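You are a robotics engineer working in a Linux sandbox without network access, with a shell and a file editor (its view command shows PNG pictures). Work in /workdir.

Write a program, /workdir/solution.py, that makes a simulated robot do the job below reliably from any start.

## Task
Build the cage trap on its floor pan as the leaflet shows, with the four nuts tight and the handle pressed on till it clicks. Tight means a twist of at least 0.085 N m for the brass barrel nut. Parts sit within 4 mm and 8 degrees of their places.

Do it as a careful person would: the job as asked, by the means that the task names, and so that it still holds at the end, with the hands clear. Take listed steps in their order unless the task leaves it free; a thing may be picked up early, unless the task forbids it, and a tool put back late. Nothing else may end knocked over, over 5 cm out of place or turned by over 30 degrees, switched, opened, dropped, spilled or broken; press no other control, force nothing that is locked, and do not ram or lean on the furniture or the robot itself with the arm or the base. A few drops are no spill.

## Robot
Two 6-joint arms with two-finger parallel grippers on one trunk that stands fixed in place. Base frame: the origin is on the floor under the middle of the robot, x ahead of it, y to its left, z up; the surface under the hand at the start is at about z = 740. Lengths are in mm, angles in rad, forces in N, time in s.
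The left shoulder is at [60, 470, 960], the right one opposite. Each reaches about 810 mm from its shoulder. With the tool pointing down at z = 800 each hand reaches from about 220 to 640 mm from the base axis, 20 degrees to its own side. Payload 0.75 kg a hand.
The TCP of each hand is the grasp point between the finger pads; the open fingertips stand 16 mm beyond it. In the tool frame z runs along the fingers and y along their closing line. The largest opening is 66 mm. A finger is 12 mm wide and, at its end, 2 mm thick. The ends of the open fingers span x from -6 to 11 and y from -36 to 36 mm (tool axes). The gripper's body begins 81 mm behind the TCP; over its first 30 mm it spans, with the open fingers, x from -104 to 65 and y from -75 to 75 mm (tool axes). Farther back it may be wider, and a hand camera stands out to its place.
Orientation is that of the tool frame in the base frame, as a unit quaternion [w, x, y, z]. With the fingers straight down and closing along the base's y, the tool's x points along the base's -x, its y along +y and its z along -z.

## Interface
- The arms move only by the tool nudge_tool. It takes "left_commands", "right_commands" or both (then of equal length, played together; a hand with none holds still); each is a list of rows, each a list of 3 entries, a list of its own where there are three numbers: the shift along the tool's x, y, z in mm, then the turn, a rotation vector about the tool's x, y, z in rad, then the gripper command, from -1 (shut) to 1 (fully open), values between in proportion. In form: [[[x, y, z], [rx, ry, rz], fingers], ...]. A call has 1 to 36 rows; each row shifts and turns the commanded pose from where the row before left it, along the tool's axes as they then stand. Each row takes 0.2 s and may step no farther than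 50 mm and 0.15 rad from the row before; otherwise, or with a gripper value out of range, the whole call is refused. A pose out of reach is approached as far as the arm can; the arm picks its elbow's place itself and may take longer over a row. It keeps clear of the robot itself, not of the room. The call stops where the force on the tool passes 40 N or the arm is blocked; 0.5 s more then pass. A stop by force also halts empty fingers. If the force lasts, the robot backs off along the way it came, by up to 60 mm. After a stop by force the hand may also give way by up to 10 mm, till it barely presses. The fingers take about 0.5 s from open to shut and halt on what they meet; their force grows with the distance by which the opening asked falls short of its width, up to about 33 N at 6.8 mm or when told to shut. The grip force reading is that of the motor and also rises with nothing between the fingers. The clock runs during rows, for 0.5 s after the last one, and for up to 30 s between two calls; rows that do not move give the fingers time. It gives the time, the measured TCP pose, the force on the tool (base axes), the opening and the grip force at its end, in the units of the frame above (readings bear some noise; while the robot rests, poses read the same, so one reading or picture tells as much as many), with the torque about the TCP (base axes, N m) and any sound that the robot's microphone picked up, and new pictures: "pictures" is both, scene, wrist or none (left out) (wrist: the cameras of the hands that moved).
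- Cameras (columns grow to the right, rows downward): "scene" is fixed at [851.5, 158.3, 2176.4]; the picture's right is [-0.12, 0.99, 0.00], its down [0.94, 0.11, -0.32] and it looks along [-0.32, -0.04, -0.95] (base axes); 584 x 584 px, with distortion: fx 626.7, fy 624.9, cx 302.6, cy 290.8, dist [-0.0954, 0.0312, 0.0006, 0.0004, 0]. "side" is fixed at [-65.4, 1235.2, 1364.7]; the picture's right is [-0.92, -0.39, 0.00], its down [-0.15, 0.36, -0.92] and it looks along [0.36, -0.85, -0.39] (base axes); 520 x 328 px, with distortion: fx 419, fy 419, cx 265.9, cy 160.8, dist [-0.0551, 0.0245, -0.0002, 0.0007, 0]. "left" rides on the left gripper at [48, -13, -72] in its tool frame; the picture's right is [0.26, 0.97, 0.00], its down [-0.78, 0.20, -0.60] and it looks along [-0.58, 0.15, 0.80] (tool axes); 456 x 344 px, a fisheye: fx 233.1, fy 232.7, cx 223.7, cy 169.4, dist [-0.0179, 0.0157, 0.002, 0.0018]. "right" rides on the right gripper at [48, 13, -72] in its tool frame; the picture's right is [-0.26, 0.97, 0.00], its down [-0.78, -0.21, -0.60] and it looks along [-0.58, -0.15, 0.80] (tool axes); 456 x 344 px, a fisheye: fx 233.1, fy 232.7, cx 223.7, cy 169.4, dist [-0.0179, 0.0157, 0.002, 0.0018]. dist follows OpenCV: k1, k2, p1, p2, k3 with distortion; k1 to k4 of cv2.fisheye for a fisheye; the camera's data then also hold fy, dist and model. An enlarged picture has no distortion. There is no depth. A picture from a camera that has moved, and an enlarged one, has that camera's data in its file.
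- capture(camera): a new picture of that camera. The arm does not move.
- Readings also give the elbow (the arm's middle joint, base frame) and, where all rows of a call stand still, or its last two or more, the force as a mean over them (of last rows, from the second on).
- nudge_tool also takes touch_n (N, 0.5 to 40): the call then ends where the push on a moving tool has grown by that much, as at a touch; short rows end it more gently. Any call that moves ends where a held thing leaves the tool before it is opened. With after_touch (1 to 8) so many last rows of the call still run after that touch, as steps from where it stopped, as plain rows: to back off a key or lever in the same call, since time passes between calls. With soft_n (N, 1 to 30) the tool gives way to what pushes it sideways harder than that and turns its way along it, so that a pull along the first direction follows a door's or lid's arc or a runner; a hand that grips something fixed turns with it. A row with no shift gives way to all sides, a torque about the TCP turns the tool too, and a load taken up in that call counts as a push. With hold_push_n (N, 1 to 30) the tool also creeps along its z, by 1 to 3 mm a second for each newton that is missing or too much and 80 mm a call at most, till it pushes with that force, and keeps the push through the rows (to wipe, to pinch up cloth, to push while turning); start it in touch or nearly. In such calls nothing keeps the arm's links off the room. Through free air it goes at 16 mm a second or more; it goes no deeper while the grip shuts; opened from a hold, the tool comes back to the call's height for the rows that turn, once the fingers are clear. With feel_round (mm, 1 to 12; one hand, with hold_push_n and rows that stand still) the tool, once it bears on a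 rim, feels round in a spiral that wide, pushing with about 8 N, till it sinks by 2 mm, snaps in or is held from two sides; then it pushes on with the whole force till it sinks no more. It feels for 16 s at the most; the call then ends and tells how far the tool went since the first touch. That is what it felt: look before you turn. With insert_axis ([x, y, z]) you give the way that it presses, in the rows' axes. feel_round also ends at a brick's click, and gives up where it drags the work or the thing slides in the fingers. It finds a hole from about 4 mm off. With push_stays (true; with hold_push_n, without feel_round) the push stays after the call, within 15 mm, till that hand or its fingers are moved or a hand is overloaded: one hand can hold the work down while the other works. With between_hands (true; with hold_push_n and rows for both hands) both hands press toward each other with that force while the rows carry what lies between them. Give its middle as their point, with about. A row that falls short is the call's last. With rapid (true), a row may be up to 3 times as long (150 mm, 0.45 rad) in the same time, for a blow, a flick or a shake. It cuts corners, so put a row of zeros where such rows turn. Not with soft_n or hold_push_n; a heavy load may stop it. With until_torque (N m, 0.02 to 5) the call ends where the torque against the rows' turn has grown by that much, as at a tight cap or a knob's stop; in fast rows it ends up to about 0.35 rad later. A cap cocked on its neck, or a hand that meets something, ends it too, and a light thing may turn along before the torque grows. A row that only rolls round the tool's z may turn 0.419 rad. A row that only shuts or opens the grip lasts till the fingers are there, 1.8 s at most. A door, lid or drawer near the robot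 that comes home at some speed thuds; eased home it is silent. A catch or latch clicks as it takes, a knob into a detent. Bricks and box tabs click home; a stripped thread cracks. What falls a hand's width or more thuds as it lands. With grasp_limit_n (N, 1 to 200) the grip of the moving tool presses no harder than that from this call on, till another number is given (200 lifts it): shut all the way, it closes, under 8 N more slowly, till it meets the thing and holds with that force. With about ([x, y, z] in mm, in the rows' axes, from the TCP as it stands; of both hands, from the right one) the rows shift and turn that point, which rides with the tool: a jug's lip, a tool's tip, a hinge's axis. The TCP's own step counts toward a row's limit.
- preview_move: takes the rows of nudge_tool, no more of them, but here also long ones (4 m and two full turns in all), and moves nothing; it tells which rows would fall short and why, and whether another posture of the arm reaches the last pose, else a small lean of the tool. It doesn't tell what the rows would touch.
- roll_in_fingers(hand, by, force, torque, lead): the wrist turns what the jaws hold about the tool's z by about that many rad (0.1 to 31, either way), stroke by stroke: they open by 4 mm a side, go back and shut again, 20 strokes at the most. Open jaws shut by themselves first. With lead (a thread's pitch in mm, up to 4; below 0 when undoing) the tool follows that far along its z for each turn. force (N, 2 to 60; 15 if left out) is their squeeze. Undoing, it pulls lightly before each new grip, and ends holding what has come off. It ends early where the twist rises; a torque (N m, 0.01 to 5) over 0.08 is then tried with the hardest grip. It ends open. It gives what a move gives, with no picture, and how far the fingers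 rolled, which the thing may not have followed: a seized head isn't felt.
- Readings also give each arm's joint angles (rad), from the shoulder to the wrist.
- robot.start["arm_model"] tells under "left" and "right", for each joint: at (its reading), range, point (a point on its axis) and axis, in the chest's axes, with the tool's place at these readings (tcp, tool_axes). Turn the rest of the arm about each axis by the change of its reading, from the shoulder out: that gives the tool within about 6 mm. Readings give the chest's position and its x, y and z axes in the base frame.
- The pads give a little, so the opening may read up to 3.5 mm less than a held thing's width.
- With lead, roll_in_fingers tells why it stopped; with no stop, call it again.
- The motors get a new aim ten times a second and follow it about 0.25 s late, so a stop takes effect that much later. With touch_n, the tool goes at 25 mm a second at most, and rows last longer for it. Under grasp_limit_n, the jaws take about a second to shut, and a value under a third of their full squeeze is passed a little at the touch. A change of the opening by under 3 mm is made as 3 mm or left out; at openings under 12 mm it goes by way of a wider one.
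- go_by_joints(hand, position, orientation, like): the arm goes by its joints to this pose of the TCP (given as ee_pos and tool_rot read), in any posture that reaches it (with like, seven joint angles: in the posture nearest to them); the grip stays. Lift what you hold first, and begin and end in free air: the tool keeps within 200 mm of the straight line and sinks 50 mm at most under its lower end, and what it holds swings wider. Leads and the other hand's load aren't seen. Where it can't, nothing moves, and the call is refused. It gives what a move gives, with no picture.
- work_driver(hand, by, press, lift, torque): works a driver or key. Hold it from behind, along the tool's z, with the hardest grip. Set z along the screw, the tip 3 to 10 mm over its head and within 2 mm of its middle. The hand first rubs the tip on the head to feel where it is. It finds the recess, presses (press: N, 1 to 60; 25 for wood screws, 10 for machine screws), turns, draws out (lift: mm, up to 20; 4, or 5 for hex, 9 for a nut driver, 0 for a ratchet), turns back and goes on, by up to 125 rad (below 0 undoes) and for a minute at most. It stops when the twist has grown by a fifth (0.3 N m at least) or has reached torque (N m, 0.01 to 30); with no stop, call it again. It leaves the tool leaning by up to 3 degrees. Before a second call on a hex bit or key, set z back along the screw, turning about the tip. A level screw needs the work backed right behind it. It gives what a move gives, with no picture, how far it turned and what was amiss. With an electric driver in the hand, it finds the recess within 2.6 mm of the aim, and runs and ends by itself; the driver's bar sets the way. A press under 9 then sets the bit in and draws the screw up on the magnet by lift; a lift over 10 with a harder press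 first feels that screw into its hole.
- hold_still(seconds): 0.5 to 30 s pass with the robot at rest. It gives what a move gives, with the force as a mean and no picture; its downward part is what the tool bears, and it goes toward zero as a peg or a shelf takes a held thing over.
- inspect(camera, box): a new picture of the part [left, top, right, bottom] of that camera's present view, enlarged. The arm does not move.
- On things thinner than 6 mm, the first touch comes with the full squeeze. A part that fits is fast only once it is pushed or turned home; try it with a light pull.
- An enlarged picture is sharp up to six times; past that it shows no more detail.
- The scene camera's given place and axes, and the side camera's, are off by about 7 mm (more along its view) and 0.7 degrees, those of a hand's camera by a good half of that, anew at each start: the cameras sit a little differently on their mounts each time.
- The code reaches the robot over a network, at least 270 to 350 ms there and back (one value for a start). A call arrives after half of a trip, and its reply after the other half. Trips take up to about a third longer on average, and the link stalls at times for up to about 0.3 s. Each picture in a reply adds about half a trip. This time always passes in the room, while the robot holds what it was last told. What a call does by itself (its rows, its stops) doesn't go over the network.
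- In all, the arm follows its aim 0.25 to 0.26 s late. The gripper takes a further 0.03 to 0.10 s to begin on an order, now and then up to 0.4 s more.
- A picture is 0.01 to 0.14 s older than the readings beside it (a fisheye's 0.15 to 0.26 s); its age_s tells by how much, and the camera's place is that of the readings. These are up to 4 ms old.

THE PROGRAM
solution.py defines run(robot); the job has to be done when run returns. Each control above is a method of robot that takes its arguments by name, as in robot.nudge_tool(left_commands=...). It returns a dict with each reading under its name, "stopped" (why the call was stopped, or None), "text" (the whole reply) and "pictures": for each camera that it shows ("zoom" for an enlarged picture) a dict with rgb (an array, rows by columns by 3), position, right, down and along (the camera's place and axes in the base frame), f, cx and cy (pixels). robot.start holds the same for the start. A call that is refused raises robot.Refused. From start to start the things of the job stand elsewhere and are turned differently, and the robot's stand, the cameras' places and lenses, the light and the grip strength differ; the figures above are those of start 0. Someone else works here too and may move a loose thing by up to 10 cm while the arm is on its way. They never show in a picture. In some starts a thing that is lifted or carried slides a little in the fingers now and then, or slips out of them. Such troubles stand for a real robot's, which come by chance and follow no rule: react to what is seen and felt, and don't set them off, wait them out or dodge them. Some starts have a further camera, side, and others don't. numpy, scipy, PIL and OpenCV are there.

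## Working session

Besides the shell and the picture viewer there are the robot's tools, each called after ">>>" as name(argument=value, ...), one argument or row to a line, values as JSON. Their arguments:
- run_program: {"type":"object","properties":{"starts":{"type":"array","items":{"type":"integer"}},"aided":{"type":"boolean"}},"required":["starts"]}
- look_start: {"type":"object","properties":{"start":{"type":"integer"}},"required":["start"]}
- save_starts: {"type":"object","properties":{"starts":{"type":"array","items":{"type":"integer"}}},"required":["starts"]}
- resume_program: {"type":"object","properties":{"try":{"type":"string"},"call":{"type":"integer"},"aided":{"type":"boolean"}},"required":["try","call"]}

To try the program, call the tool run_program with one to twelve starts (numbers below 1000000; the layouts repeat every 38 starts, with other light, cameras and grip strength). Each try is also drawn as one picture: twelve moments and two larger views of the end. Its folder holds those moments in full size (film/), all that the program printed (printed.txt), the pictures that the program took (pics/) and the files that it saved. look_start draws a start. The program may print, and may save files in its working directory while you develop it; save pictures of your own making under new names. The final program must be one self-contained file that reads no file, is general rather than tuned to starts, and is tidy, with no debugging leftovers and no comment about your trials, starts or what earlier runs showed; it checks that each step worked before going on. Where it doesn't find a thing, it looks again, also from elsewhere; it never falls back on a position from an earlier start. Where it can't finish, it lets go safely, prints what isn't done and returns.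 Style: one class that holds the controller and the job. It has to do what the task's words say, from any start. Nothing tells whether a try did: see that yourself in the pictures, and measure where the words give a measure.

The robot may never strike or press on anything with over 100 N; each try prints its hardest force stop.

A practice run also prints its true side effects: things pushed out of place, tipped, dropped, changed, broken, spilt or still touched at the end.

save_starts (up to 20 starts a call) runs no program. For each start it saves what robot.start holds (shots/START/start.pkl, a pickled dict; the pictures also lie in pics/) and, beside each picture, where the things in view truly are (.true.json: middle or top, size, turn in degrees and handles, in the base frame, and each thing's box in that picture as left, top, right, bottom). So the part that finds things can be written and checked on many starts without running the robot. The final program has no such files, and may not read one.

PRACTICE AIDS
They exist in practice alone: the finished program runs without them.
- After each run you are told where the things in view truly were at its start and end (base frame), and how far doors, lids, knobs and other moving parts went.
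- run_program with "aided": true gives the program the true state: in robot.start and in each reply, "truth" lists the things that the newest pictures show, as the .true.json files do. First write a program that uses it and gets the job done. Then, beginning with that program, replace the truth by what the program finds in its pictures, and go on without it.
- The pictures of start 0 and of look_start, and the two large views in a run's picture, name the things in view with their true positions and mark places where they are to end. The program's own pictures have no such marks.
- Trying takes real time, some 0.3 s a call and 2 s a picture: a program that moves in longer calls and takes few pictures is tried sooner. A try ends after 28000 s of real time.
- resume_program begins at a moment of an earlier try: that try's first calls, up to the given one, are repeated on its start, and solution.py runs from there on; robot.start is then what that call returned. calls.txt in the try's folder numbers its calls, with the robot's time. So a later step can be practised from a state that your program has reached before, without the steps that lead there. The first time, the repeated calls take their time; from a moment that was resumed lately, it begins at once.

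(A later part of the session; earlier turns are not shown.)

```bash
cd /workdir; cat src/d_vision.py src/e_calib.py
```

```text
    # ------------------------------------------------------------ pictures

    def camera_pose(self, camera, joints=None):
        return (self.tool(camera, joints) if camera.moves else camera.base) @ camera.mount

    @staticmethod
    def raw_pixels(camera, local):
        """Where points of a camera's frame lie in its whole picture."""
        lens = camera.lens
        angle = np.arctan2(norm(local[..., :2], axis=-1, keepdims=True), local[..., 2:])
        radius = angle if lens.get("model") == "fisheye" else np.tan(np.minimum(angle, 1.0))
        k1, k2 = lens.get("dist", (0, 0))[:2]
        radius = radius * (1 + k1 * radius ** 2 + k2 * radius ** 4)
        return unit(local[..., :2]) * radius * lens["f"] + [lens["cx"], lens["cy"]]

    def look(self, camera, points, margin=12.0):
        """An enlarged picture of these points and a margin (mm) round them, or None if they are out of view."""
        if camera.moves and time.process_time() > self.read_at + 1:  # a resting arm creeps
            self.note(self.robot.hold_still(seconds=0.5))
        local = apply(inv(self.camera_pose(camera)), points)
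        size = np.array(camera.lens["rgb"].shape[1::-1])
        pixels, border = self.raw_pixels(camera, local), margin * camera.lens["f"] / norm(local, axis=1).mean()
        low, high = np.clip([pixels.min(0) - border, pixels.max(0) + border], 0, size)
        if (high - low).min() < 1.2 * border:
            return None
        side = np.clip((high - low).max(), size.max() / 6, 250 if camera.moves else size.min())
        corner = np.clip((low + high - side) / 2, 0, size - side)
        picture = self.robot.inspect(camera=camera.name, box=[int(v) for v in (*corner, *(corner + side))])
        return self.new_view(camera, picture["pictures"]["zoom"])

    def pictures(self, cameras, points, margin=12.0):
        return [view for view in (self.look(camera, points, margin) for camera in cameras) if view]

    def new_view(self, camera, picture):
        """A picture with its camera's pose and with the arms as they stood in it."""
        arms = [each for arm in self.arms for each in self.arm_solids(arm, lens=arm is not camera)]
        return Record(camera=camera, joints=camera.joints, pose=self.camera_pose(camera), arms=arms, maps={},
                      image=picture["rgb"].astype(np.float32), focal=picture["f"],
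                      centre=np.array([picture["cx"], picture["cy"]]) - 0.5, size=np.array(picture["rgb"].shape[1::-1]))

    @staticmethod
    def project(view, points, pose=np.eye(4)):
        local = apply(inv(view.pose) @ pose, points)
        return local[..., :2] / np.maximum(local[..., 2:], 1) * view.focal + view.centre

    def outline(self, view, form, pose, solids):
        """The edge points of a shape that a view should show, with their pixels and normals."""
        eye = view.pose[:3, 3]
        points, tangents = apply(pose, form.edges[:, :3]), form.edges[:, 3:6] @ pose[:3, :3].T
        points = points + form.edges[:, 6:] * unit(np.cross(tangents, eye - points))
        pixels = self.project(view, points)
        normals = unit(self.project(view, points + 0.1 * tangents) - pixels)[:, ::-1] * [-1, 1]
        slants = np.round(np.arctan2(normals[:, 1], normals[:, 0]) * 8 / np.pi).astype(int) % 8
        keep = np.flatnonzero(((pixels > 5) & (pixels < view.size - 6)).all(1))
        keep = self.random.permutation(keep)[:3000]
        keep = keep[~hidden(solids + view.arms + placed(pose, form.solids), points[keep], eye)]
        cells = (pixels[keep] // 4) @ [8, 8000] + slants[keep]
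        keep = keep[np.sort(np.unique(cells, return_index=True)[1])]
        return Record(view=view, points=points[keep], pixels=pixels[keep], normals=normals[keep], slants=slants[keep])

    @staticmethod
    def edge_map(view, blur):
        """For eight directions, how much more edge there is near each pixel than around it."""
        if not view.maps:
            image = cv2.GaussianBlur(view.image, (0, 0), 0.9)
            across, down = cv2.Sobel(image, -1, 1, 0) / 4, cv2.Sobel(image, -1, 0, 1) / 4
            xx, xy, yy = (across * across).sum(2), (across * down).sum(2), (down * down).sum(2)
            strength = np.clip((np.sqrt(xx + yy) - 5) / 25, 0, 1)
            view.maps[0] = [np.float32(strength * ((c * c * xx + 2 * c * s * xy + s * s * yy) / (xx + yy + 1e-3)) ** 4)
                            for c, s in ((np.cos(a), np.sin(a)) for a in np.arange(8, dtype=np.float32) * np.pi / 8)]
        if blur not in view.maps:
            near = [cv2.GaussianBlur(layer, (0, 0), blur) for layer in view.maps[0]]
            window = (8 * blur + 9,) * 2
            view.maps[blur] = np.array([layer - cv2.blur(layer, window) for layer in near])
            view.maps[blur] *= np.hypot(1, blur / 1.5)
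            view.maps[blur][:, [0, -1]] = view.maps[blur][:, :, [0, -1]] = 0
        return view.maps[blur]

    def rate(self, outlines, motions, blur, count=160):
        """How well the outlines lie on edges after each motion."""
        total = np.zeros(len(motions))
        for line in outlines:
            pixels = self.project(line.view, line.points[:count], motions)
            pixels = np.clip(pixels + 0.5, 0, line.view.size - 1).astype(int)
            values = self.edge_map(line.view, blur)[line.slants[:count], pixels[..., 1], pixels[..., 0]]
            total += values.sum(1) * max(1, len(line.points) / count)
        return total / max(sum(len(line.points) for line in outlines), 20)

    @staticmethod
    def slopes(line, pivot):
        """How many pixels each edge point moves along its normal for each component of a step."""
        local = apply(inv(line.view.pose), line.points)
        ahead = -(line.normals * local[:, :2]).sum(1) / local[:, Z]
        slope = (np.c_[line.normals, ahead] * line.view.focal / local[:, 2:]) @ line.view.pose[:3, :3].T
        return np.c_[slope, np.cross(line.points - pivot, slope)]

    @staticmethod
    def crossings(line, reach):
        """The offsets (pixels) and strengths of the edges along each point's normal."""
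        steps = np.arange(-reach - 2, reach + 3)
        tangents = line.normals[:, None, ::-1] * [1, -1]
        track = line.pixels[:, None] + steps[:, None] * line.normals[:, None]
        strips = np.array([cv2.remap(line.view.image, np.float32(track + side * tangents), None, cv2.INTER_LINEAR,
                                     borderMode=cv2.BORDER_REPLICATE) for side in (-2, 0, 2)])
        change = norm(strips.mean(0)[:, 2:] - strips.mean(0)[:, :-2], axis=2)
        before, peak, after = change[:, :-2], change[:, 1:-1], change[:, 2:]
        askew = norm(strips[2] - strips[0], axis=2)[:, 2:-2]
        is_peak = (peak > before) & (peak >= after)
        offsets = steps[2:-2] + is_peak * 0.5 * (before - after) / np.minimum(before - 2 * peak + after, -1e-6)
        return offsets, is_peak * np.clip((peak - 0.7 * askew - 4) / 20, 0, 1)

    def hunt(self, outlines, pivot, prior):
        """The step within a prior that lays the outlines on edges best, by a narrowing random search."""
        root = np.linalg.cholesky(prior)
        slopes = np.concatenate([self.slopes(line, pivot) for line in outlines]) @ root
        _, widths, axes = np.linalg.svd(slopes / np.sqrt(len(slopes)), full_matrices=False)
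        best, reach = np.zeros((1, 6)), np.full(6, 1.2)
        for blur in [size for size in (8, 4, 2) if size < widths[0] / 2] + [2, 1, 1]:
            count = int(np.clip(60 * np.prod(np.maximum(reach * widths / blur, 1)), 600, 12000))
            tries = np.r_[best, best[np.arange(count) % len(best)] + self.random.normal(size=(count, 6)) * reach]
            scores = np.concatenate([self.rate(outlines, motion(batch @ axes @ root.T, pivot), blur)
                                     for batch in np.array_split(tries, 1 + count // 1500)])
            best = tries[np.argsort(0.002 * (tries ** 2).sum(1) - scores)[:6 * blur]]
            reach = np.minimum(0.9 * blur / (widths + 1e-9), 0.6)
        return best[0] @ axes @ root.T

    def align(self, views, form, pose, prior, solids, pivot=None, search=True):
        """Fits a shape's pose to the edges in the views; the prior is that of a step about the pivot."""
        pivot = apply(pose, form.middle) if pivot is None else pivot
        fit = Record(pose=pose, step=np.zeros(6), match=0.0, count=0, information=np.zeros((6, 6)), covariance=prior)
        for blur in [None] * search + [2.0, 1.1, 0.8]:
            outlines = [self.outline(view, form, fit.pose, solids) for view in views]
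            outlines = [line for line in outlines if len(line.points) > 8]
            if not outlines:
                break
            if blur is None:
                fit.step = self.hunt(outlines, pivot, prior)
            else:
                self.refine(fit, outlines, pivot + fit.step[:3], prior, blur)
            fit.pose = motion(fit.step, pivot) @ pose
        return fit

    def refine(self, fit, outlines, pivot, prior, blur):
        """Improves a fit by least squares over the edges near its outlines, weighted by how near they are."""
        slopes = np.concatenate([self.slopes(line, pivot) for line in outlines])
        offsets, strengths = np.concatenate([self.crossings(line, int(3 * blur + 1)) for line in outlines], 1)
        offsets += (slopes @ fit.step)[:, None]
        trust = min(1.0, 60 / len(slopes))  # neighbouring points share their errors
        for _ in range(8):
            weights = strengths * np.exp(-0.5 * ((offsets - (slopes @ fit.step)[:, None]) / blur) ** 2)
            weights /= weights.sum(1, keepdims=True) + 0.15
            fit.information = trust * slopes.T @ (slopes * weights.sum(1, keepdims=True)) / blur ** 2
            fit.covariance = inv(fit.information + inv(prior))
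            fit.step = fit.covariance @ (trust * slopes.T @ (weights * offsets).sum(1) / blur ** 2)
        fit.match, fit.count = weights.sum() / len(slopes), len(slopes)

    # ------------------------------------------------------------ calibration

    def sensitivity(self, camera, joints):
        """How a camera's pose changes with the errors of its base, its joints' zeros and its mount."""
        pose = self.camera_pose(camera, joints)
        pivots, axes = hinges(self.frames(camera, joints)) if camera.moves else np.zeros((2, 6, 3))
        pivots, axes = np.r_[[camera.base[:3, 3]] * 3, pivots], np.r_[np.eye(3), axes]
        turns = np.c_[np.cross(axes, pose[:3, 3] - pivots), axes]
        return np.c_[np.eye(6, 3), turns.T, np.kron(np.eye(2), pose[:3, :3])]

    def camera_doubt(self, camera, joints):
        slopes = self.sensitivity(camera, joints)
        return slopes @ camera.covariance @ slopes.T + JITTER

    def register(self, views):
        """Fits the jig in views from one standpoint, and recalibrates their camera if it is found."""
        camera, pose = views[0].camera, views[0].pose
        prior = 2 * self.camera_doubt(camera, views[0].joints)
        fit = self.align(views, self.jig.shape, np.eye(4), prior, self.kit_solids(self.jig), pose[:3, 3])
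        for view in views:
            view.maps.clear()
        if fit.match < MATCH or fit.count < 150:
            return False
        weight = np.linalg.solve(np.eye(6) + fit.information @ JITTER, fit.information)
        measured = np.linalg.solve(fit.information + inv(spread(50, 0.3)), inv(fit.covariance) @ fit.step)
        camera.sightings.append((views[0].joints, inv(motion(measured, pose[:3, 3])) @ pose, weight))
        self.recalibrate(camera)
        for view in views:
            view.pose = self.camera_pose(camera, view.joints)
        return True

    def recalibrate(self, camera):
        """Finds the errors that explain all of a camera's sightings best, discounting stray ones."""
        for round_ in range(6):
            information, pull = np.diag(camera.doubt ** -2), -camera.error / camera.doubt ** 2
            for joints, pose, weight in camera.sightings:
                miss, slopes = between(self.camera_pose(camera, joints), pose), self.sensitivity(camera, joints)
                if round_ > 1:
                    weight = weight / (1 + miss @ weight @ miss / 30)
                information += slopes.T @ weight @ slopes
                pull += slopes.T @ weight @ miss
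            camera.covariance = inv(information)
            camera.error = camera.error + camera.covariance @ pull
            camera.base = motion(camera.error[:6], camera.nominal_base[:3, 3]) @ camera.nominal_base
            camera.zero, camera.mount = camera.error[6:12], camera.nominal_mount @ motion(camera.error[12:])

    def find_jig(self):
        """Swings the arms aside, searches the table for the jig and moves the origin of all poses to it."""
        for arm in self.arms:
            self.synchronise(arm, np.array([0.8 * arm.side, -0.25, 1.85, 0, 1.5, 0]))
        middle = shift([550, 0, 740 - TABLE])
        steps = grid(np.arange(-200, 201, 10), np.arange(-300, 301, 10), [0], [0], [0], np.arange(-0.4, 0.41, 0.04))
        for _ in range(3):
            view = self.look(self.scene, apply(middle, self.jig.shape.corners), 200)
            lines = [self.outline(view, self.jig.shape, middle, [])]
            motions = motion(steps, middle[:3, 3])
            scores = np.concatenate([self.rate(lines, batch, 2, 300) for batch in np.array_split(motions, 60)])
            guess = motions[scores.argmax()] @ middle
            fit = self.align([view], self.jig.shape, guess, spread([10, 10, 20], 0.02), [])
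            if fit.match > 0.45:
                break
        else:
            raise RuntimeError("the jig is not to be seen")
        eye = self.scene.base[:3, 3]
        yaw = np.arctan2(fit.pose[Y, X], fit.pose[X, X])
        self.scenery = STAND
        self.rebase(shift(apply(inv(fit.pose), eye)) @ turn(Z, -yaw) @ shift(-eye))
        self.scenery, self.board_start = self.scenery + ROOM, np.eye(4)

    def rebase(self, change):
        """Moves the robot, its cameras and the room in the kit frame."""
        self.scenery, self.board_start = placed(change, self.scenery), change @ self.board_start
        for camera in self.cameras:
            camera.base, camera.nominal_base = change @ camera.base, change @ camera.nominal_base
            camera.sightings = [(joints, change @ pose, weight) for joints, pose, weight in camera.sightings]
        self.note(self.reply)

    def track_jig(self, cameras, least=1.0):
        """Keeps the origin on the jig, in case that has moved by at least so much."""
        views = self.pictures(cameras, self.jig.shape.corners, 40)
        stayed, moved = (self.align(views, self.jig.shape, np.eye(4), spread([mm, mm, 0.01], [1e-5, 1e-5, mm / 400]),
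                                    self.kit_solids(self.jig)) for mm in (0.02, 12))
        if moved.match > max(stayed.match + 0.04 * least, MATCH) and not is_near(moved.pose, np.eye(4), least, least / 250):
            self.rebase(inv(moved.pose))

    def vantages(self, arm, target, ranges, elevations, count=1500):
        """Random postures from which the hand's camera has a point ahead of the fingers."""
        draw = self.random.uniform
        sights = (shift(target) @ turn(Z, draw(-np.pi, np.pi, count)) @ turn(Y, np.pi / 2 + draw(*elevations, count))
                  @ rise(-draw(*ranges, count)) @ turn(Z, draw(-np.pi, np.pi, count)))
        postures = self.solve(arm, sights @ turn(X, -0.38) @ inv(arm.mount))
        return postures[self.leeway(postures) > 0.1]

    def calibrate(self, arm):
        """Looks at the pan from postures that tell most about the arm's errors, till these are known."""
        pan = grid((-85, 85), (-145, 145), (0, 100))
        for _ in range(20):
            if len(arm.sightings) == 9:
                return
            postures = self.vantages(arm, [0, 0, 30], (250, 380), (0.6, 1.5))[:80]
            doubts = np.array([self.camera_doubt(arm, joints) for joints in postures])
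            worth = np.linalg.slogdet(doubts + 4 * JITTER)[1] - 0.6 * abs(postures - arm.joints).max(1)
            margin = 50.0 if len(arm.sightings) < 3 else 25.0
            for joints in postures[np.argsort(-worth)]:
                room = self.clearance(arm, joints, self.obstacles(arm), WIDE, limit=margin + 1)[0]
                if room > margin and (stops := self.route(arm, joints, margin=margin)):
                    self.traverse(arm, stops)
                    self.register([self.look(arm, pan)])
                    break
        raise RuntimeError(f"the {arm.name} arm could not be calibrated")
```

```bash
cd /workdir; cat src/f_find.py
```

```text
    # ------------------------------------------------------------ finding parts

    def observe(self, part, cameras, prior, upset, pivot=None):
        """Updates a part's pose from new pictures of these cameras, or else of all; False if they don't show it.

        The prior tells how far off it usually is, the upset how much farther it may have been pushed or have sunk.
        It may also have turned about its own axis.
        """
        form, solids = part.shape, self.kit_solids(part)
        views = self.pictures(cameras, apply(part.pose, form.corners), 18)
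        best = self.align(views, form, part.pose, prior, solids, pivot)

        def better(fit):
            return fit if fit.match * min(fit.count / max(best.count, 1), 1) ** 0.5 > best.match + 0.025 else best

        for depth in (0, 0.15, 0.3):
            best = better(self.align(views, form, shift(-depth * upset[Z, :3]) @ part.pose, prior + upset, solids, pivot))
        for twin in self.align_twins(views, form, best.pose, prior, solids):
            best = better(twin)
        sunken = distance([self.jig.shape.solids[0], ROOM[0]], apply(best.pose, form.skin)).min() < -4.5
        if sunken or best.count < 100 or best.match < MATCH + 0.15 * self.lacks_colour(views, form, best.pose, solids):
            return len(cameras) < len(self.cameras) and self.observe(part, self.cameras, prior, upset, pivot)
        part.pose = best.pose @ turn(Z, form.round * between(best.pose, part.pose)[3:] @ best.pose[:3, Z])
        return True

    def align_twins(self, views, form, pose, prior, solids):
        """The fits of a part that is turned about its own axis, to where it looks much the same."""
        return [self.align(views, form, twin, prior + spread(0, [0, 0, 0.25], twin), solids, twin[:3, 3])
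                for twin in pose @ form.twins]

    def colours(self, view, points):
        """A view's colours at these points; black outside it."""
        pixels = np.float32(self.project(view, points)).reshape(-1, points.shape[-2], 2)
        return cv2.remap(view.image, pixels, None, cv2.INTER_LINEAR).reshape(points.shape)

    def has_colour(self, view, points, colour):
        red, green, blue = np.moveaxis(self.colours(view, points) * view.camera.balance, -1, 0)
        low, high = np.transpose(colour)
        measures = np.stack([(red + 3) / (green + 3), (green + 3) / (blue + 3), green], -1)
        return ((measures > low) & (measures < high)).all(-1)

    def lacks_colour(self, views, form, pose, solids):
        """Whether the views show hardly any of a part's colour where they should. Bare metal may have any."""
        points = apply(pose, form.paint)
        seen = [self.colours(view, points).any(1) & ~hidden(solids + view.arms, points, view.pose[:3, 3]) for view in views]
        coloured = [self.has_colour(view, points, form.colour) for view in views]
        return form.colour is not GREY and np.sum(coloured, where=seen) < 0.22 * np.sum(seen)

    def relief(self):
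        """The points of a level grid, each on top of whatever is known to be there."""
        points = grid(*[np.arange(*span, CELL) for span in FIELD], [0]).reshape(np.ptp(FIELD[X]) // CELL, -1, 3)
        points[..., Z] = ground(points)
        tops = skin(grown(self.kit_solids()[1:], -0.4), CELL)
        np.maximum.at(points[..., Z], cells(tops), tops[:, Z])
        return points

    def agreement(self, views, form, points):
        """How far the views agree on a part's colour at the points of a grid, above all where no known body explains it."""
        masks = np.array([self.has_colour(view, points, form.colour) for view in views])
        some, kin = masks.any(0), (form.colour, GREY if form.colour is BLACK else None)
        known = grown(self.kit_solids(), 1)
        alike = grown(self.kit_solids(*[part for part in self.parts if part.shape.colour not in kin])[1:], 1.5)
        alike += BEYOND * (GREY in kin)
        votes, voters, shares = 0, 0.5, np.zeros(some.shape)
        for view, mask in zip(views, masks):
            eye = view.pose[:3, 3]
            seen = self.colours(view, points).any(2)[some] & ~hidden(known + view.arms, points[some], eye)
            votes += (mask[some] & seen) * (1 - 0.7 * hidden(alike, 2 * points[some] - eye, eye))
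            voters += seen
        shares[some] = votes / voters
        return cv2.GaussianBlur(shares, (0, 0), 2)

    def spots(self, views, form, relief):
        """The places where a part is likeliest to be by its colour, however it rests, even jutting out over the board."""
        for view in views:
            board = self.colours(view, relief)[relief[..., Z] == 0]
            if board.any(1).sum() > 3000:
                view.camera.balance = BOARD_COLOUR / np.median(board[board.any(1)], axis=0)
        levels = apply(form.rests, form.skin)[..., Z]
        heights = (levels.max(1) if form.mirrors else apply(form.rests, form.paint)[..., Z].mean(1)) - levels.min(1)
        points = np.array([floor + [0, 0, height] for floor in (relief, relief * [1, 1, 0])
                           for height in np.linspace(heights.min(), heights.max(), 1 + (np.ptp(heights) > 8))])
        cover, spots = np.array([self.agreement(views, form, level) for level in points]), []
        while cover.max() > 0.18 and len(spots) < 10:
            spots.append(points[np.unravel_index(cover.argmax(), cover.shape)])
            cover[norm((points - spots[-1])[..., :2], axis=-1) < 12 + 0.35 * np.ptp(form.paint, axis=0).max()] = 0
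        return spots

    def coloured_share(self, views, form, poses):
        """How much of a part has its colour in the views, for each pose."""
        shares = [self.has_colour(view, apply(poses, form.paint[::2]), form.colour).mean(-1) for view in views]
        return np.sort(shares, axis=0)[-2:].mean(0)

    @staticmethod
    def landings(relief, points, pivot, offsets):
        """The motions that shift a body by each offset and let it sink onto the relief: level, and tipped if it may tip."""
        points = points[np.argsort(points[:, Z])[:len(points) // 2:1 + len(points) // 100]]
        under, slopes = points + offsets[:, None], grid(*[np.array([0, 1, -1, 2, -2, 3, -3]) / 10] * 2)
        floors = np.maximum(relief[..., Z][cells(under)] - points[:, Z], ground(under) - points[0, Z])
        lifts = (np.float32(floors[:, None]) - np.float32(slopes @ (points - pivot)[:, :2].T)).max(2)
        heights = lifts + 3 * norm(slopes, axis=1)
        k, tip = np.nonzero((heights == heights.min(1, keepdims=True)) | ~slopes.any(1))
        return motion(np.c_[offsets[k, :2], lifts[k, tip], slopes[tip, Y], -slopes[tip, X], 0 * k], pivot)

    def erase_known(self, view):
        """Takes the edges of the known bodies out of a view's edge maps."""
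        layers, solids = self.edge_map(view, 0), self.kit_solids()
        known = np.zeros((len(layers), *layers[0].shape), np.uint8)
        for body in [self.jig] + [part for part in self.parts if part.pose is not None]:
            line = self.outline(view, body.shape, body.pose, solids)
            for slants in (line.slants + np.c_[[-1, 0, 1]]) % len(layers):
                known[slants, *line.pixels.round().astype(int).T[::-1]] = 1
        for layer, mask in zip(layers, known):
            layer *= 1 - 0.8 * cv2.dilate(mask, np.ones((7, 7)))

    def recognise(self, views, form, spot, relief):
        """The best fit of a part that rests somehow near a spot; its score tells how distinct its edges are."""
        reach, solids, guesses = 9 + 0.35 * np.ptp(form.paint, axis=0).max(), self.kit_solids(), []
        offsets = grid(*[np.linspace(-reach, reach, 27)] * 2, [0])
        for view in views:
            self.erase_known(view)
        for rest in form.rests:
            pose = shift(spot - apply(rest, form.paint.mean(0))) @ rest
            motions = self.landings(relief, apply(pose, form.skin), spot, offsets)
            if not (form.mirrors and is_upright(pose)):
                motions = motions[np.argsort(-self.coloured_share(views, form, motions @ pose))[:120]]
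            scores = self.rate([self.outline(view, form, pose, []) for view in views], motions, 2, 80)
            guesses.append((scores.max(), motions[scores.argmax()] @ pose))

        def merit(fit):
            fit.score = self.rate([self.outline(view, form, fit.pose, solids) for view in views], UPRIGHT, 1, 999)[0]
            share = form.mirrors and is_upright(fit.pose) or self.coloured_share(views, form, fit.pose)
            fit.score *= min(1, share / 0.5, fit.count / 40)
            toppled_outward = np.sign(spot[X]) * fit.pose[X, Z]
            return fit.score * fit.match * fit.count ** 0.6 * (1 + 0.12 * is_upright(fit.pose) + 0.05 * toppled_outward)

        best = max((self.align(views, form, pose, self.resting_prior(pose, 1.2), solids)
                    for _, pose in sorted(guesses, key=lambda guess: -guess[0])[:2 + len(guesses) // 25]), key=merit)
        if not is_upright(best.pose):
            flipped = best.pose @ motion(np.pi * np.eye(6)[3 + Y], form.solids[0].pose[:3, 3])
            best = max(best, self.align(views, form, flipped, self.resting_prior(flipped, 1), solids), key=merit)
        return max([best, *self.align_twins(views, form, best.pose, self.resting_prior(best.pose, 1), solids)], key=merit)

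    @staticmethod
    def resting_prior(pose, depth):
        """How far off a resting part may be: one that does not stand upright also by a depth, and in its tilt."""
        return spread([2, 2, 0.15], [0.003, 0.003, 0.06]) if is_upright(pose) else spread([2, 2, depth], 0.09)

    def survey(self):
        """Looks over the board for the parts whose places are not known, and closely where one may be."""
        tiles, views = [grid((-270, 160), (y - 170, y + 170), (0, 30)) for y in (-320, 0, 320)], []
        for camera in self.cameras:
            own = [view for view in (self.look(camera, tile) for tile in tiles) if view]
            views += own if own and self.register(own) else []
        for form in {part.shape.name: part.shape for part in self.parts if part.pose is None}.values():
            for spot in self.spots(views, form, relief := self.relief()):
                missing = [part for part in self.parts if part.shape is form and part.pose is None]
                close = self.pictures(self.cameras, spot[None], 12 + np.ptp(form.corners, axis=0).max()) if missing else []
                fit = close and self.recognise(close, form, spot, relief)
                if fit and fit.match > 0.9 * MATCH and fit.score > form.distinct and apply(fit.pose, form.middle)[X] < FIELD[X][1]:
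                    missing[0].pose = fit.pose

    def seek(self, form):
        """Searches from ever new standpoints for the parts whose places are not known, longest for those of one shape."""
        for part in self.parts:
            if part.pose is None and not any(self.confirm(part, place, self.cameras) for place in part.haunts[::-1]):
                part.pose, part.entry = None, 0
        while missing := [part.shape.name for part in self.parts if part.pose is None]:
            if self.searches >= 3 and form.name not in missing:
                return
            if self.searches >= 8:
                raise RuntimeError(f"a {form.name} is nowhere to be seen")
            for arm in self.arms:
                if self.searches:
                    self.watch(arm, grid((-200, 120), arm.side * np.array([0, 400]), [20]), self.random.normal(size=3),
                               (380, 520), (0.7, 1.4), stay=False)
                else:
                    self.park(arm)
            self.searches += 1
            self.survey()
        self.searches = 0

    def spares(self, form=None):
        """The parts, or those of one shape, that have been found and are in no seat yet."""
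        return [part for part in self.parts if part.shape is (form or part.shape) and part.pose is not None
                and not any(seat.part is part for seat in self.seats)]

    def watch(self, arm, points, axis, ranges=(220, 400), elevations=(0.15, 0.8), keep_off=(), stay=True):
        """Brings an idle arm's camera to where it sees these points well, if possible along an axis."""
        other, target = self.other(arm), points.mean(0)
        screens = self.kit_solids(other.held) + self.arm_solids(other)
        solids = self.obstacles(arm) + [each for joints in keep_off for each in self.arm_solids(other, joints)]
        postures = np.r_[[arm.joints], self.vantages(arm, target, ranges, elevations, 3000)[:50]]
        cameras = self.camera_pose(arm, postures)
        sights = target - cameras[:, :3, 3]
        worth = np.array([1 - hidden(screens, points, eye).mean() for eye in cameras[:, :3, 3]])
        worth *= (0.7 + abs(unit(sights) @ unit(axis))) * np.minimum(380 / norm(sights, axis=1), 1)
        worth[0] *= 1.5 * stay * (unit(sights[0]) @ (cameras[0] @ turn(X, 0.38))[:3, Z] > 0.95)
        for joints in postures[np.argsort(0.1 * abs(postures - arm.joints).max(1) - worth)]:
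            if self.clearance(arm, joints, solids, WIDE, limit=26)[0] < 25:
                continue
            if (joints == arm.joints).all():
                return
            if stops := self.route(arm, joints, attempts=10):
                self.traverse(arm, stops)
                return
        self.park(arm)
```

```bash
cd /workdir; cat src/g_plan.py
```

```text
    # ------------------------------------------------------------ planning

    def holder(self, part):
        return next((arm for arm in self.arms if arm.held is part), None)

    @staticmethod
    def stations(tools, lift, steep=0.0):
        """The tool's poses on its way in to a grip, and up again with the part."""
        return np.stack([backed(tools, BACK, steep), backed(tools, BACK / 3, steep), tools,
                         rise(lift / 3) @ tools, rise(lift) @ tools])

    @staticmethod
    def lift(place):
        return 0 if place.aloft else place.entry + HOVER

    @staticmethod
    def goals(seat):
        """The places at which a part may be let go so as to end in a seat."""
        return [Record(pose=rise(drop) @ seat.pose @ like, entry=seat.entry - drop, aloft=False, drop=drop,
                       cost=drop / 8, seat=seat) for like in seat.shape.likes for drop in seat.shape.drops]

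    def efforts(self, form, places, holds, lean, slack=0.0):
        """How awkward each arm finds each grasp at each place; infinite if it takes more lean or leaves less slack."""
        poses = np.array([hold.pose for hold in holds])
        tools = np.array([place.pose for place in places])[:, None] @ poses
        entries, costs = np.transpose([(place.entry, place.cost) for place in places])[..., None]
        off_centre = norm((apply(poses, PINCH) - form.middle)[:, :2], axis=1)
        costs = costs + [hold.cost for hold in holds] + off_centre / 100 + tools[..., Z, Z] + 1
        efforts = np.full((2,) + costs.shape, np.inf)
        some = (tools[..., Z, :3] @ skin(PALM, 999).T).min(-1) + tools[..., Z, 3] > TABLE
        for arm, effort in zip(self.arms * int(some.any()), efforts):
            stations = np.stack([tools[some], (rise(entries + 4) @ tools)[some]])
            leeway = self.leeway(self.solve(arm, stations, lean)).min(0)
            strain = 0.15 / np.clip(leeway + 0.05, 0.05, 0.6) + shortfall(inv(arm.base) @ stations).max(0).clip(0) / 4
            effort[some] = np.where(leeway > slack, costs[some] + strain, np.inf)
        return efforts

    def fits(self, arm, form, place, hold, play, solids):
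        """Whether the arm has room among solids to take or leave a part at a place, its jaws this much wider."""
        postures = self.solve(arm, self.stations(place.pose @ hold.pose, self.lift(place), hold.steep))
        throat = apply(self.tool(arm, postures[2]), THROAT * [1, hold.width + play, 1])
        return self.leeway(postures).min() > -0.01 and distance(solids, throat, 3.0).min() > 2 and all(
            self.clearance(arm, some, solids + placed(place.pose, form.solids), hold.width + play, limit=1).min()
            > hold.room - self.daring for some in (postures[2], postures))

    def can_pass(self, form, place, *grips):
        """Whether two arms can hold a part at once, and each come and go, without touching."""
        for moving, still in itertools.permutations(grips):
            solids = self.arm_solids(still.arm, self.solve(still.arm, place.pose @ still.hold.pose), still.hold.width)
            if not self.fits(moving.arm, form, place, moving.hold, 20, grown(solids, 4)):
                return False
        return True

    def stopovers(self, part, count=120):
        """Random free places where a part can change its grasp: on the board, or in the air between the arms."""
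        draw, form, solids = self.random.uniform, part.shape, self.kit_solids(part)[1:]
        headings, middle = turn(Z, draw(0, 2 * np.pi, count)), (self.arms[0].base + self.arms[1].base)[:3, 3] / 2
        tilts = turn(Y, draw(-2, 2, count) * (np.arange(count) % 2)) @ turn(Z, draw(0, 2 * np.pi, count))
        flying = shift(middle + draw((230, -130, 20), (390, 130, 110), (count, 3))) @ headings @ tilts @ shift(-form.middle)
        standing = shift(draw((-175, -400, 0), (-20, 210, 0), (count, 3))) @ headings
        kinds = [(flying, True, 0, 40)] + [(standing, False, 0, 14)] * (not form.slotted)
        if side := np.round(part.pose[Z, X]) * (not form.slotted):
            kinds.append((standing @ rise(2 - (side * form.corners[:, X]).min()) @ turn(Y, -side * np.pi / 2), False, 2, 20))
        return [Record(pose=pose, entry=0, aloft=aloft, drop=drop, seat=None, cost=least / gap + drop)
                for poses, aloft, drop, least in kinds for pose in poses
                if (gap := distance(solids, apply(pose, form.skin[::1 + len(form.skin) // 400]), 50.0).min()) > least]

    def improvise(self, arm, part, solids, holds):
        """Grasps for a part that lies cramped or far away: some of one width, shifted and skewed bit by bit till they fit."""
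        own, limits = placed(part.pose, part.shape.solids), np.array([4, 2, 3.5, 0.5, 0.2, 0.4])
        poses, opening = part.pose @ np.array([hold.pose for hold in holds]), holds[0].width + min(PLAYS)
        draw = self.random.uniform

        def rate(picks, steps, stations=(0, 1, 2, 4)):
            """The score and the room of each varied grasp; a step's last component is the steepness of the way in."""
            tools = poses[picks] @ motion(steps[:, :6] * limits, PINCH)
            postures = self.solve(arm, self.stations(tools, self.lift(part), 4 * steps[:, 6] ** 2))
            lack = shortfall(inv(arm.base) @ tools).clip(0) + 100 * (0.01 - self.leeway(postures).min(0)).clip(0)
            gaps = distance(own, apply(tools, BITE.reshape(-1, 3) * [1, opening, 1]).reshape(-1, 3))
            bite = opening * (0.5 - gaps).clip(0, 1).reshape(-1, *BITE.shape[:2]).mean(2).max(1)
            lack += 1.5 * (holds[0].width - 1.5 - bite).clip(0)
            room = np.where(lack < 20, 1.0, -99)
            for station, some in itertools.product(stations, map(list, itertools.batched(np.flatnonzero(lack < 20), 200))):
                room[some] = room[some].clip(max=self.clearance(arm, postures[station, some], solids + own, opening, 1))
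            return np.c_[room - lack - 0.5 * (steps ** 2).sum(1) * bool(stations), room]

        picks, steps = self.random.integers(len(holds), size=40000), draw(-1, 1, (40000, 7))
        steps = np.clip(steps * draw(0, 1.6, (len(steps), 1)) * [0.7, 0.5, 0.7, 1.5, 1, 1, 1], -1, 1)
        kept = np.argsort(shortfall(inv(arm.base) @ poses[picks] @ motion(steps[:, :6] * limits, PINCH)).clip(0))[:8000]
        for stations, count in (((), 3000), ((2,), 200)):
            kept = kept[np.argsort(-rate(picks[kept], steps[kept], stations)[:, 0])[:count]]
        picks, steps, ratings = picks[kept], steps[kept], rate(picks[kept], steps[kept])
        for size in np.geomspace(0.3, 0.03, 14):
            order = np.argsort(-ratings[:, 0])
            distinct = order[np.sort(np.unique(picks[order], return_index=True)[1])[:8]]
            kept = np.r_[distinct, order[:10]]
            parents = np.tile(kept, 7)
            tries = np.clip(steps[parents] + self.random.normal(0, size, (len(parents), 7)), -1, 1)
            ratings = np.r_[ratings[kept], rate(picks[parents], tries)]
            picks, steps = picks[np.r_[kept, parents]], np.r_[steps[kept], tries]
        for pick, step, room in zip(picks[:len(distinct)], steps, (ratings[:, 1] - 0.8).clip(-6, 0)):
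            hold, change = varied(holds[pick], room=room, cost=holds[pick].cost + 3 * step @ step - 2 * room), step[:6] * limits
            yield varied(hold, pose=hold.pose @ motion(change * IN_PADS, PINCH),
                         approach=varied(hold, pose=hold.pose @ motion(change, PINCH), steep=4 * step[6] ** 2))

    def plan(self, part, goals, detour=3.0, makeshifts=None):
        """A part's next move toward one of the goals, or None; it goes to a stopover if that saves this much effort."""
        form, holder, solids, room = part.shape, self.holder(part), self.kit_solids(part) + self.scenery, {}
        holds = form.grasps + ([varied(form.grasps[0], pose=inv(holder.grip), width=holder.width, room=-1)]
                               if holder else makeshifts or [])
        if holder:
            starts = np.full((2, len(holds), 1), np.inf)
            starts[int(holder is self.arms[1]), -1] = 0
        else:
            starts = self.efforts(form, [part], list(map(approach, holds)), LEAN)[:, 0, :, None] + list(PLAYS.values())
        starts += self.whim * self.random.random((2, len(holds), 1))
        ends = self.efforts(form, goals, holds, form.lean).transpose(0, 2, 1)

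        def has_room(a, hold, place, play):
            key = (a, play, hold.width, *(place.pose @ hold.pose).round(2).flat)
            if key not in room:
                room[key] = self.fits(self.arms[a], form, place, hold, play, solids)
            return room[key]

        @functools.cache
        def can_start(a, g, p):
            return holder or has_room(a, approach(holds[g]), part, list(PLAYS)[p])

        def can_end(a, g, k):
            return has_room(a, holds[g], goals[k], 10)

        def grips(costs, works, count):
            """The easiest grip that works, or so many of them, above all those that suit the way the part lies."""
            found, tools = {}, part.pose @ np.array([hold.pose for hold in holds])[:, None]
            luck = self.random.exponential(1.5, (2, len(holds), 1)) + 8 * abs(tools[..., Z, Y]) + tools[..., Z, Z].clip(-0.6)
            for a, g, k in ranked(costs + (count > 1) * luck):
                if len(found) < count and (a, g) not in found and works(a, g, k):
                    found[a, g] = Record(arm=self.arms[a], hold=holds[g], cost=costs[a, g, k])
            return list(found.values())

        first = grips(starts, can_start, 1)
        if makeshifts is None and not (first and first[0].cost < 6):
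            kinds = [list(kind) for _, kind in itertools.groupby(form.grasps, lambda hold: hold.width)]
            return self.plan(part, goals, detour, [hold for arm in self.arms for kind in kinds
                                                   for hold in self.improvise(arm, part, solids, kind)])
        last = first and grips(ends, can_end, 1)
        if not last:
            return None
        direct = next((Record(part=part, arm=self.arms[a], hold=holds[g], place=goals[k], cost=starts[a, g, p] + ends[a, g, k])
                       for a, g, p, k in ranked(starts[..., None] + ends[:, :, None])
                       if can_start(a, g, p) and can_end(a, g, k)), None)
        cost = first[0].cost + last[0].cost + detour
        if direct and direct.cost < cost:
            return direct
        move = self.plan_stopover(part, grips(starts, can_start, 70), grips(ends, can_end, 70), solids)
        return varied(move, cost=cost) if move else direct

    def plan_stopover(self, part, firsts, seconds, solids):
        """The move to the best place where one of the first grips can change to one of the second, or None."""
        form, places, legs, hands, sides = part.shape, self.stopovers(part), [], [], []
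        for grips in (firsts, seconds):
            holds = [grip.hold for grip in grips]
            sides.append(np.array([int(grip.arm is self.arms[1]) for grip in grips]))
            legs.append(self.efforts(form, places, holds, 0, 0.15)[sides[-1], :, np.arange(len(grips))].T
                        + [2 * grip.cost for grip in grips])
            hands.append(apply(np.array([hold.pose for hold in holds]), PINCH - grid([0], [0], (0, 40, 110))))
        gaps = (norm(hands[0][:, None] - hands[1], axis=-1) / (22, 55, 150)).min(-1)
        costs = legs[0][:, :, None] + legs[1][:, None]
        costs[[place.aloft for place in places]] += np.where((gaps > 1) & (sides[0][:, None] != sides[1]), 4 / (1 + gaps), np.inf)

        @functools.cache
        def has_room(v, leg, k):
            grip = (firsts, seconds)[leg][k]
            return self.fits(grip.arm, form, places[v], grip.hold, 16, solids)

        passes = ((places[v], firsts[g], seconds[h]) for v, g, h in ranked(costs + self.random.exponential(1, costs.shape))[:20000]
                  if has_room(v, 0, g) and has_room(v, 1, h))
        for place, first, second in itertools.islice(passes, 1500):
            if not place.aloft or self.can_pass(form, place, first, second):
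                return Record(part=part, arm=first.arm, hold=first.hold, place=place, next_hold=second.hold)
        return None

    def plan_aside(self, part):
        """The next move that brings a part to a handy place: back into its rack, or onto the board before the pan."""
        places = [place for place in self.stopovers(part, 400)
                  if not (place.aloft or place.drop) and place.pose[X, 3] < -125 and place.pose[Y, 3] < 50][:40]
        return self.plan(part, places + [varied(part.home, seat=None)] if part.home else places, 10)
```

```bash
cd /workdir; sed -n 1,215p src/h_job.py
```

```text
    # ------------------------------------------------------------ handling

    def make_way(self, arm, postures):
        """Parks the other arm if it is idle and near these postures."""
        other = self.other(arm)
        if not other.held and self.clearance(arm, postures, self.arm_solids(other), WIDE, 21, True).min() < 20:
            self.park(other)

    def take(self, arm, part, hold):
        """Looks at a part from close by, then shuts the fingers on it."""
        giver, solids, expected = self.holder(part), self.kit_solids(part) + self.scenery, part.pose @ approach(hold).pose
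        play = next((play for play in PLAYS if self.fits(arm, part.shape, part, approach(hold), play, solids)), 12)
        postures = self.solve(arm, self.stations(expected, 0, approach(hold).steep))
        self.make_way(arm, postures)
        self.travel(arm, postures[0], hold.width + play)
        if giver:
            self.gauge(giver)
        else:
            self.locate(part, arm)
            part.haunts = [Record(pose=part.pose, entry=part.entry, drop=0, seat=None)]
        goal = part.pose @ approach(hold).pose
        if not (is_near(expected, goal, 3, 0.05) or is_near(expected, goal, 10, 0.15)
                and self.fits(arm, part.shape, part, varied(approach(hold), room=approach(hold).room - 2), play, solids)):
            raise RuntimeError(f"the {part.shape.name} has shifted")
        self.glide(arm, backed(goal, BACK / 2, approach(hold).steep))
        self.glide(arm, goal, 10)
        self.settle(arm, goal, 1.6)
        self.shut(arm, hold.width, part.shape.squeeze)
        # The pads centre and square the part; it keeps only its offset in their plane.
        offset = between(shift(PINCH), inv(self.tool(arm)) @ goal @ shift(PINCH)) * IN_PADS
        arm.held, arm.grip, arm.width = part, motion(offset, PINCH) @ inv(hold.pose), hold.width
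        arm.skew = between(shift(PINCH), inv(hold.pose) @ approach(hold).pose @ shift(PINCH))

    def locate(self, part, arm):
        """Measures where a resting part is, and forgets its place if it is gone."""
        in_slot = spread([1, 2, 0.3], [0.05, 0.005, 0.015], part.pose)
        priors = (in_slot, in_slot) if part.shape.slotted and part.entry else (self.resting_prior(part.pose, 0.3), SHOVE)
        pivot = apply(part.pose, part.shape.paint.mean(0))
        if not any(self.observe(part, cameras, *priors, pivot) for cameras in ([arm, self.scene], [arm])):
            part.pose, part.entry = None, 0
            raise RuntimeError(f"the {part.shape.name} is not where it was")

    def gauge(self, arm):
        """Measures how the held part sits in the fingers, and tells whether it has stayed put there."""
        part, tool, before = arm.held, self.tool(arm), arm.grip
        skew = np.kron(np.eye(2), tool[:3, :3]) @ arm.skew
        if not self.observe(part, self.arms, spread([1.5, 0.5, 1.5], [0.008, 0.04, 0.012], tool),
                            spread([7, 0, 7], [0, 0.2, 0], tool) + 0.4 * np.outer(skew, skew), apply(tool, PINCH)):
            raise RuntimeError(f"the {part.shape.name} is not to be seen in the {arm.name} hand")
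        arm.grip = inv(self.tool(arm)) @ part.pose
        return is_near(inv(before), inv(arm.grip), 3.5, 0.08)

    def feel_round(self, arm, goal, radius):
        """Circles and twists the held part a little round a pose, so that it finds its way in."""
        phase = np.linspace(0, 1, 14)[1:]
        angle = self.random.uniform(0, 2 * np.pi) + 13 * phase
        twist = np.sin(0.6 * angle) / max(abs(arm.held.shape.corners[:, :2]).max(), 30)
        steps = radius * np.sqrt(abs(np.sin(np.pi * phase)))[:, None] * np.c_[
            np.cos(angle), np.sin(angle), np.zeros((len(phase), 3)), twist]
        self.follow(arm, self.solve(arm, motion(steps, goal[:3, 3]) @ goal @ inv(arm.grip)), touching=True)

    @staticmethod
    def zigzag(form, ledge, side=1, scale=1.0):
        """The poses that take a panel's lower corners past a ledge and into their grooves, one after the other."""
        across, first, second = np.transpose([(-2.5, 4, 14), (-2.5, -0.5, 9.5), (-2.5, -5, 5), (0, -5.5, 4.5),
                                              (2, -6, 4), (2, -6.5, 0), (2, -7, -3.5), (1, -8, -7), (0, -9, -9)])
        return (ledge @ shift(np.c_[side * across, 0 * across, scale * (first + second) / 2])
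                @ turn(Y, side * scale * (second - first) / np.ptp(form.corners[:, X])))

    def offer(self, arm, place):
        """Brings the held part to its entry, and a panel on into its grooves."""
        form, entry = arm.held.shape, rise(place.entry) @ place.pose
        tools = (self.zigzag(form, entry) if form.slotted else [rise(3) @ entry]) @ inv(arm.grip)
        self.glide(arm, tools[0], 8)
        if place.entry:
            self.settle(arm, tools[0], np.array([1, 1, 2.5]) + 0.5 * form.slotted, apply(arm.grip, form.corners[::2]))
        if form.slotted:
            self.follow(arm, self.solve(arm, tools[1:]), touching=True)

    def lower(self, arm, place):
        """Lowers the held part into its place, feeling round where it sticks."""
        part, form, grip, stalls, inside = arm.held, arm.held.shape, arm.grip, 0, place.entry < 13

        def heights():
            return (apply(part.pose, form.corners) - apply(place.pose, form.corners))[:, Z]

        def is_inside():
            self.gauge(arm)
            play = 3.5 if heights().mean() < place.entry - 6 else 11
            if np.ptp(heights()) > 8 + 100 * form.lean or not is_near(
                    rise(heights().mean()) @ place.pose, part.pose, play, 0.1 + form.lean):
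                raise RuntimeError(f"the {form.name} has missed its way in")
            if norm((arm.grip - grip)[:3, Z]) > 0.25:
                raise RuntimeError(f"the {form.name} has turned in the fingers")
            return heights().max() < place.entry - 3

        while heights().mean() > 2.2 and (stalls < 2 or heights().min() > 0.5):
            inside = inside or (heights().mean() < place.entry - 6 and is_inside())
            stride = 15 if inside and place.entry > 20 else 6
            aim = max(heights().mean() - stride, 0 if place.drop else -2.8)
            self.glide(arm, rise(aim) @ place.pose @ inv(arm.grip), 8, touching=True)
            if heights().mean() > max(aim + (5 if stride > 6 and aim > 0 else 2.8), 2.2):
                stalls += 1
                if stalls > 7:
                    raise RuntimeError(f"the {form.name} sticks {heights().mean():.0f} mm above its place")
                inside = is_inside() or inside
                if form.slotted:
                    ledge = rise(heights().max()) @ place.pose @ shift([0, (0, 0, 2, -2)[stalls // 2], 0])
                    poses = self.zigzag(form, ledge, (-1) ** stalls, 0.7)
                    self.follow(arm, self.solve(arm, np.r_[poses[:1], poses] @ inv(arm.grip)), touching=True)
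                else:
                    self.feel_round(arm, rise(max(heights().mean() - 3, aim)) @ place.pose, 1.2 + 0.4 * stalls)
        if place.entry and norm(between(place.pose, part.pose)[:2]) > 5.5:
            raise RuntimeError(f"the {form.name} has come down beside its place")

    def put(self, arm, place):
        """Puts the held part into a place, lets go and checks that it is there; one that has slid needs a new plan first."""
        part, entered = arm.held, self.is_entered(arm.held, place)
        postures = self.solve(arm, self.stations(place.pose @ inv(arm.grip), self.lift(place)))
        self.make_way(arm, postures)
        if not entered:
            self.travel(arm, postures[-1])
        self.watch(self.other(arm), apply(part.pose, part.shape.paint), self.tool(arm)[:3, Y], keep_off=postures[:3:2])
        part.haunts[1:] = [place]
        if not self.gauge(arm):
            return
        try:
            if entered:
                self.glide(arm, rise(part.pose[Z, 3] - place.pose[Z, 3]) @ place.pose @ inv(arm.grip), touching=True)
            else:
                self.offer(arm, place)
            self.clicked = False
            self.lower(arm, place)
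            if place.seat and part.shape.snaps:
                self.press(arm, place)
                place.seat.part = part
        except RuntimeError:
            self.follow(arm, arm.joints[None], touching=True)
            self.glide(arm, rise(place.pose[Z, 3] + self.lift(place) - part.pose[Z, 3]) @ self.tool(arm), touching=True)
            raise
        self.loosen(arm, arm.width + 10)
        part.pose, part.entry = rise(-place.drop) @ place.pose, place.entry + place.drop
        self.back_off(arm)
        if not self.confirm(part, place, self.arms):
            raise RuntimeError(f"the {part.shape.name} is not to be seen where it was put")
        if place.seat and not place.seat.part:
            raise RuntimeError(f"the {part.shape.name} does not sit as it should")

    def confirm(self, part, place, cameras):
        """Whether a part is to be seen about a place. If that is a seat, and it sits well there, it now fills it."""
        rest = rise(-place.drop) @ place.pose
        part.pose, part.entry = rest, place.entry + place.drop
        seen = self.observe(part, cameras, spread(1, 0.015), spread([4, 4, 4 + place.drop / 3], 0.1))
        if seen and place.seat and not part.shape.snaps and is_near(rest, part.pose, *SEATED):
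            place.seat.part = part
        return seen

    @staticmethod
    def is_entered(part, place):
        """Whether a part is already on the rod or in the grooves that lead to a place."""
        offset = between(place.pose, part.pose)
        return (norm(offset[:2]) < 2.5 and offset[Z] < place.entry - 8
                and norm(part.pose[:3, Z] - place.pose[:3, Z]) < 0.04)

    def press(self, arm, place):
        """Pushes the held part straight down, harder and harder, till it clicks."""
        for force in (14, 28, 38, 46, 54):  # friction takes over a third of it
            if not self.clicked:
                posture = self.solve(arm, rise(arm.held.pose[Z, 3] - place.pose[Z, 3]) @ place.pose @ inv(arm.grip))
                torque = gravity_torque(posture, -force / 9.81)
                push = np.clip(5 * (torque - gravity_torque(posture, 0)), -1, 1)
                with contextlib.suppress(RuntimeError):  # a stop by force may come with the click
                    self.send(arm, np.linspace(arm.command, posture - SAG * torque - push * STICTION, 4)[1:])
        if not self.clicked:
            raise RuntimeError(f"the {arm.held.shape.name} has not clicked")

    def carry(self, move):
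        """Makes a planned move: takes the part up if need be, then puts it down or hands it over."""
        part, arm = move.part, move.arm
        if not arm.held:
            self.take(arm, part, move.hold)
            self.glide(arm, rise(5 if self.is_entered(part, move.place) else self.lift(part)) @ self.tool(arm), touching=True)
            part.entry = 0
        if move.place.aloft:
            posture = self.solve(arm, move.place.pose @ inv(arm.grip))
            self.make_way(arm, posture)
            self.travel(arm, posture)
            self.take(self.other(arm), part, move.next_hold)
            self.loosen(arm, arm.width + 14)
            self.back_off(arm)
        else:
            self.put(arm, move.place)

    # ------------------------------------------------------------ nuts

    def best_stroke(self, seat):
        """The arm, the grasp and the angles of the clockwise stroke round a nut that turns it fastest, if there is one."""
        solids, strokes = self.kit_solids() + self.scenery, []
        for arm, hold in itertools.product(self.arms, grasps(14, [(0, 0, 10.5)], [0], 60, depth=1)):
            angles = -np.arange(0, 4 * np.pi, 0.4 / (1 + 2.5 * abs(hold.pose[X, Z])))
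            postures = self.solve(arm, seat @ turn(Z, angles) @ hold.pose, 0)
            free = (self.leeway(postures) > 0.08) & (abs(np.diff(postures, axis=0, prepend=9)).max(1) < 0.6)
            free &= postures[:, 2] > STEADY
            if free.any():
                free[free] = self.clearance(arm, postures[free], solids, 26, limit=1) > 0
            for is_free, run in itertools.groupby(range(len(free)), free.__getitem__):
                if is_free and (span := np.ptp(run := angles[list(run)])) > 0.8:
                    strokes.append((span / (len(run) + 9) * (1 + 0.3 * self.whim * self.random.random()), arm, hold, run))
        return max(strokes, key=lambda stroke: stroke[0], default=())[1:]

    def wring(self, arm, tools):
        """Turns a nut through these tool poses with the hardest grip, and tells whether it has resisted.

        A tight nut shows in the twist about its axis, and in the jaws riding up and down on its knurls.
```

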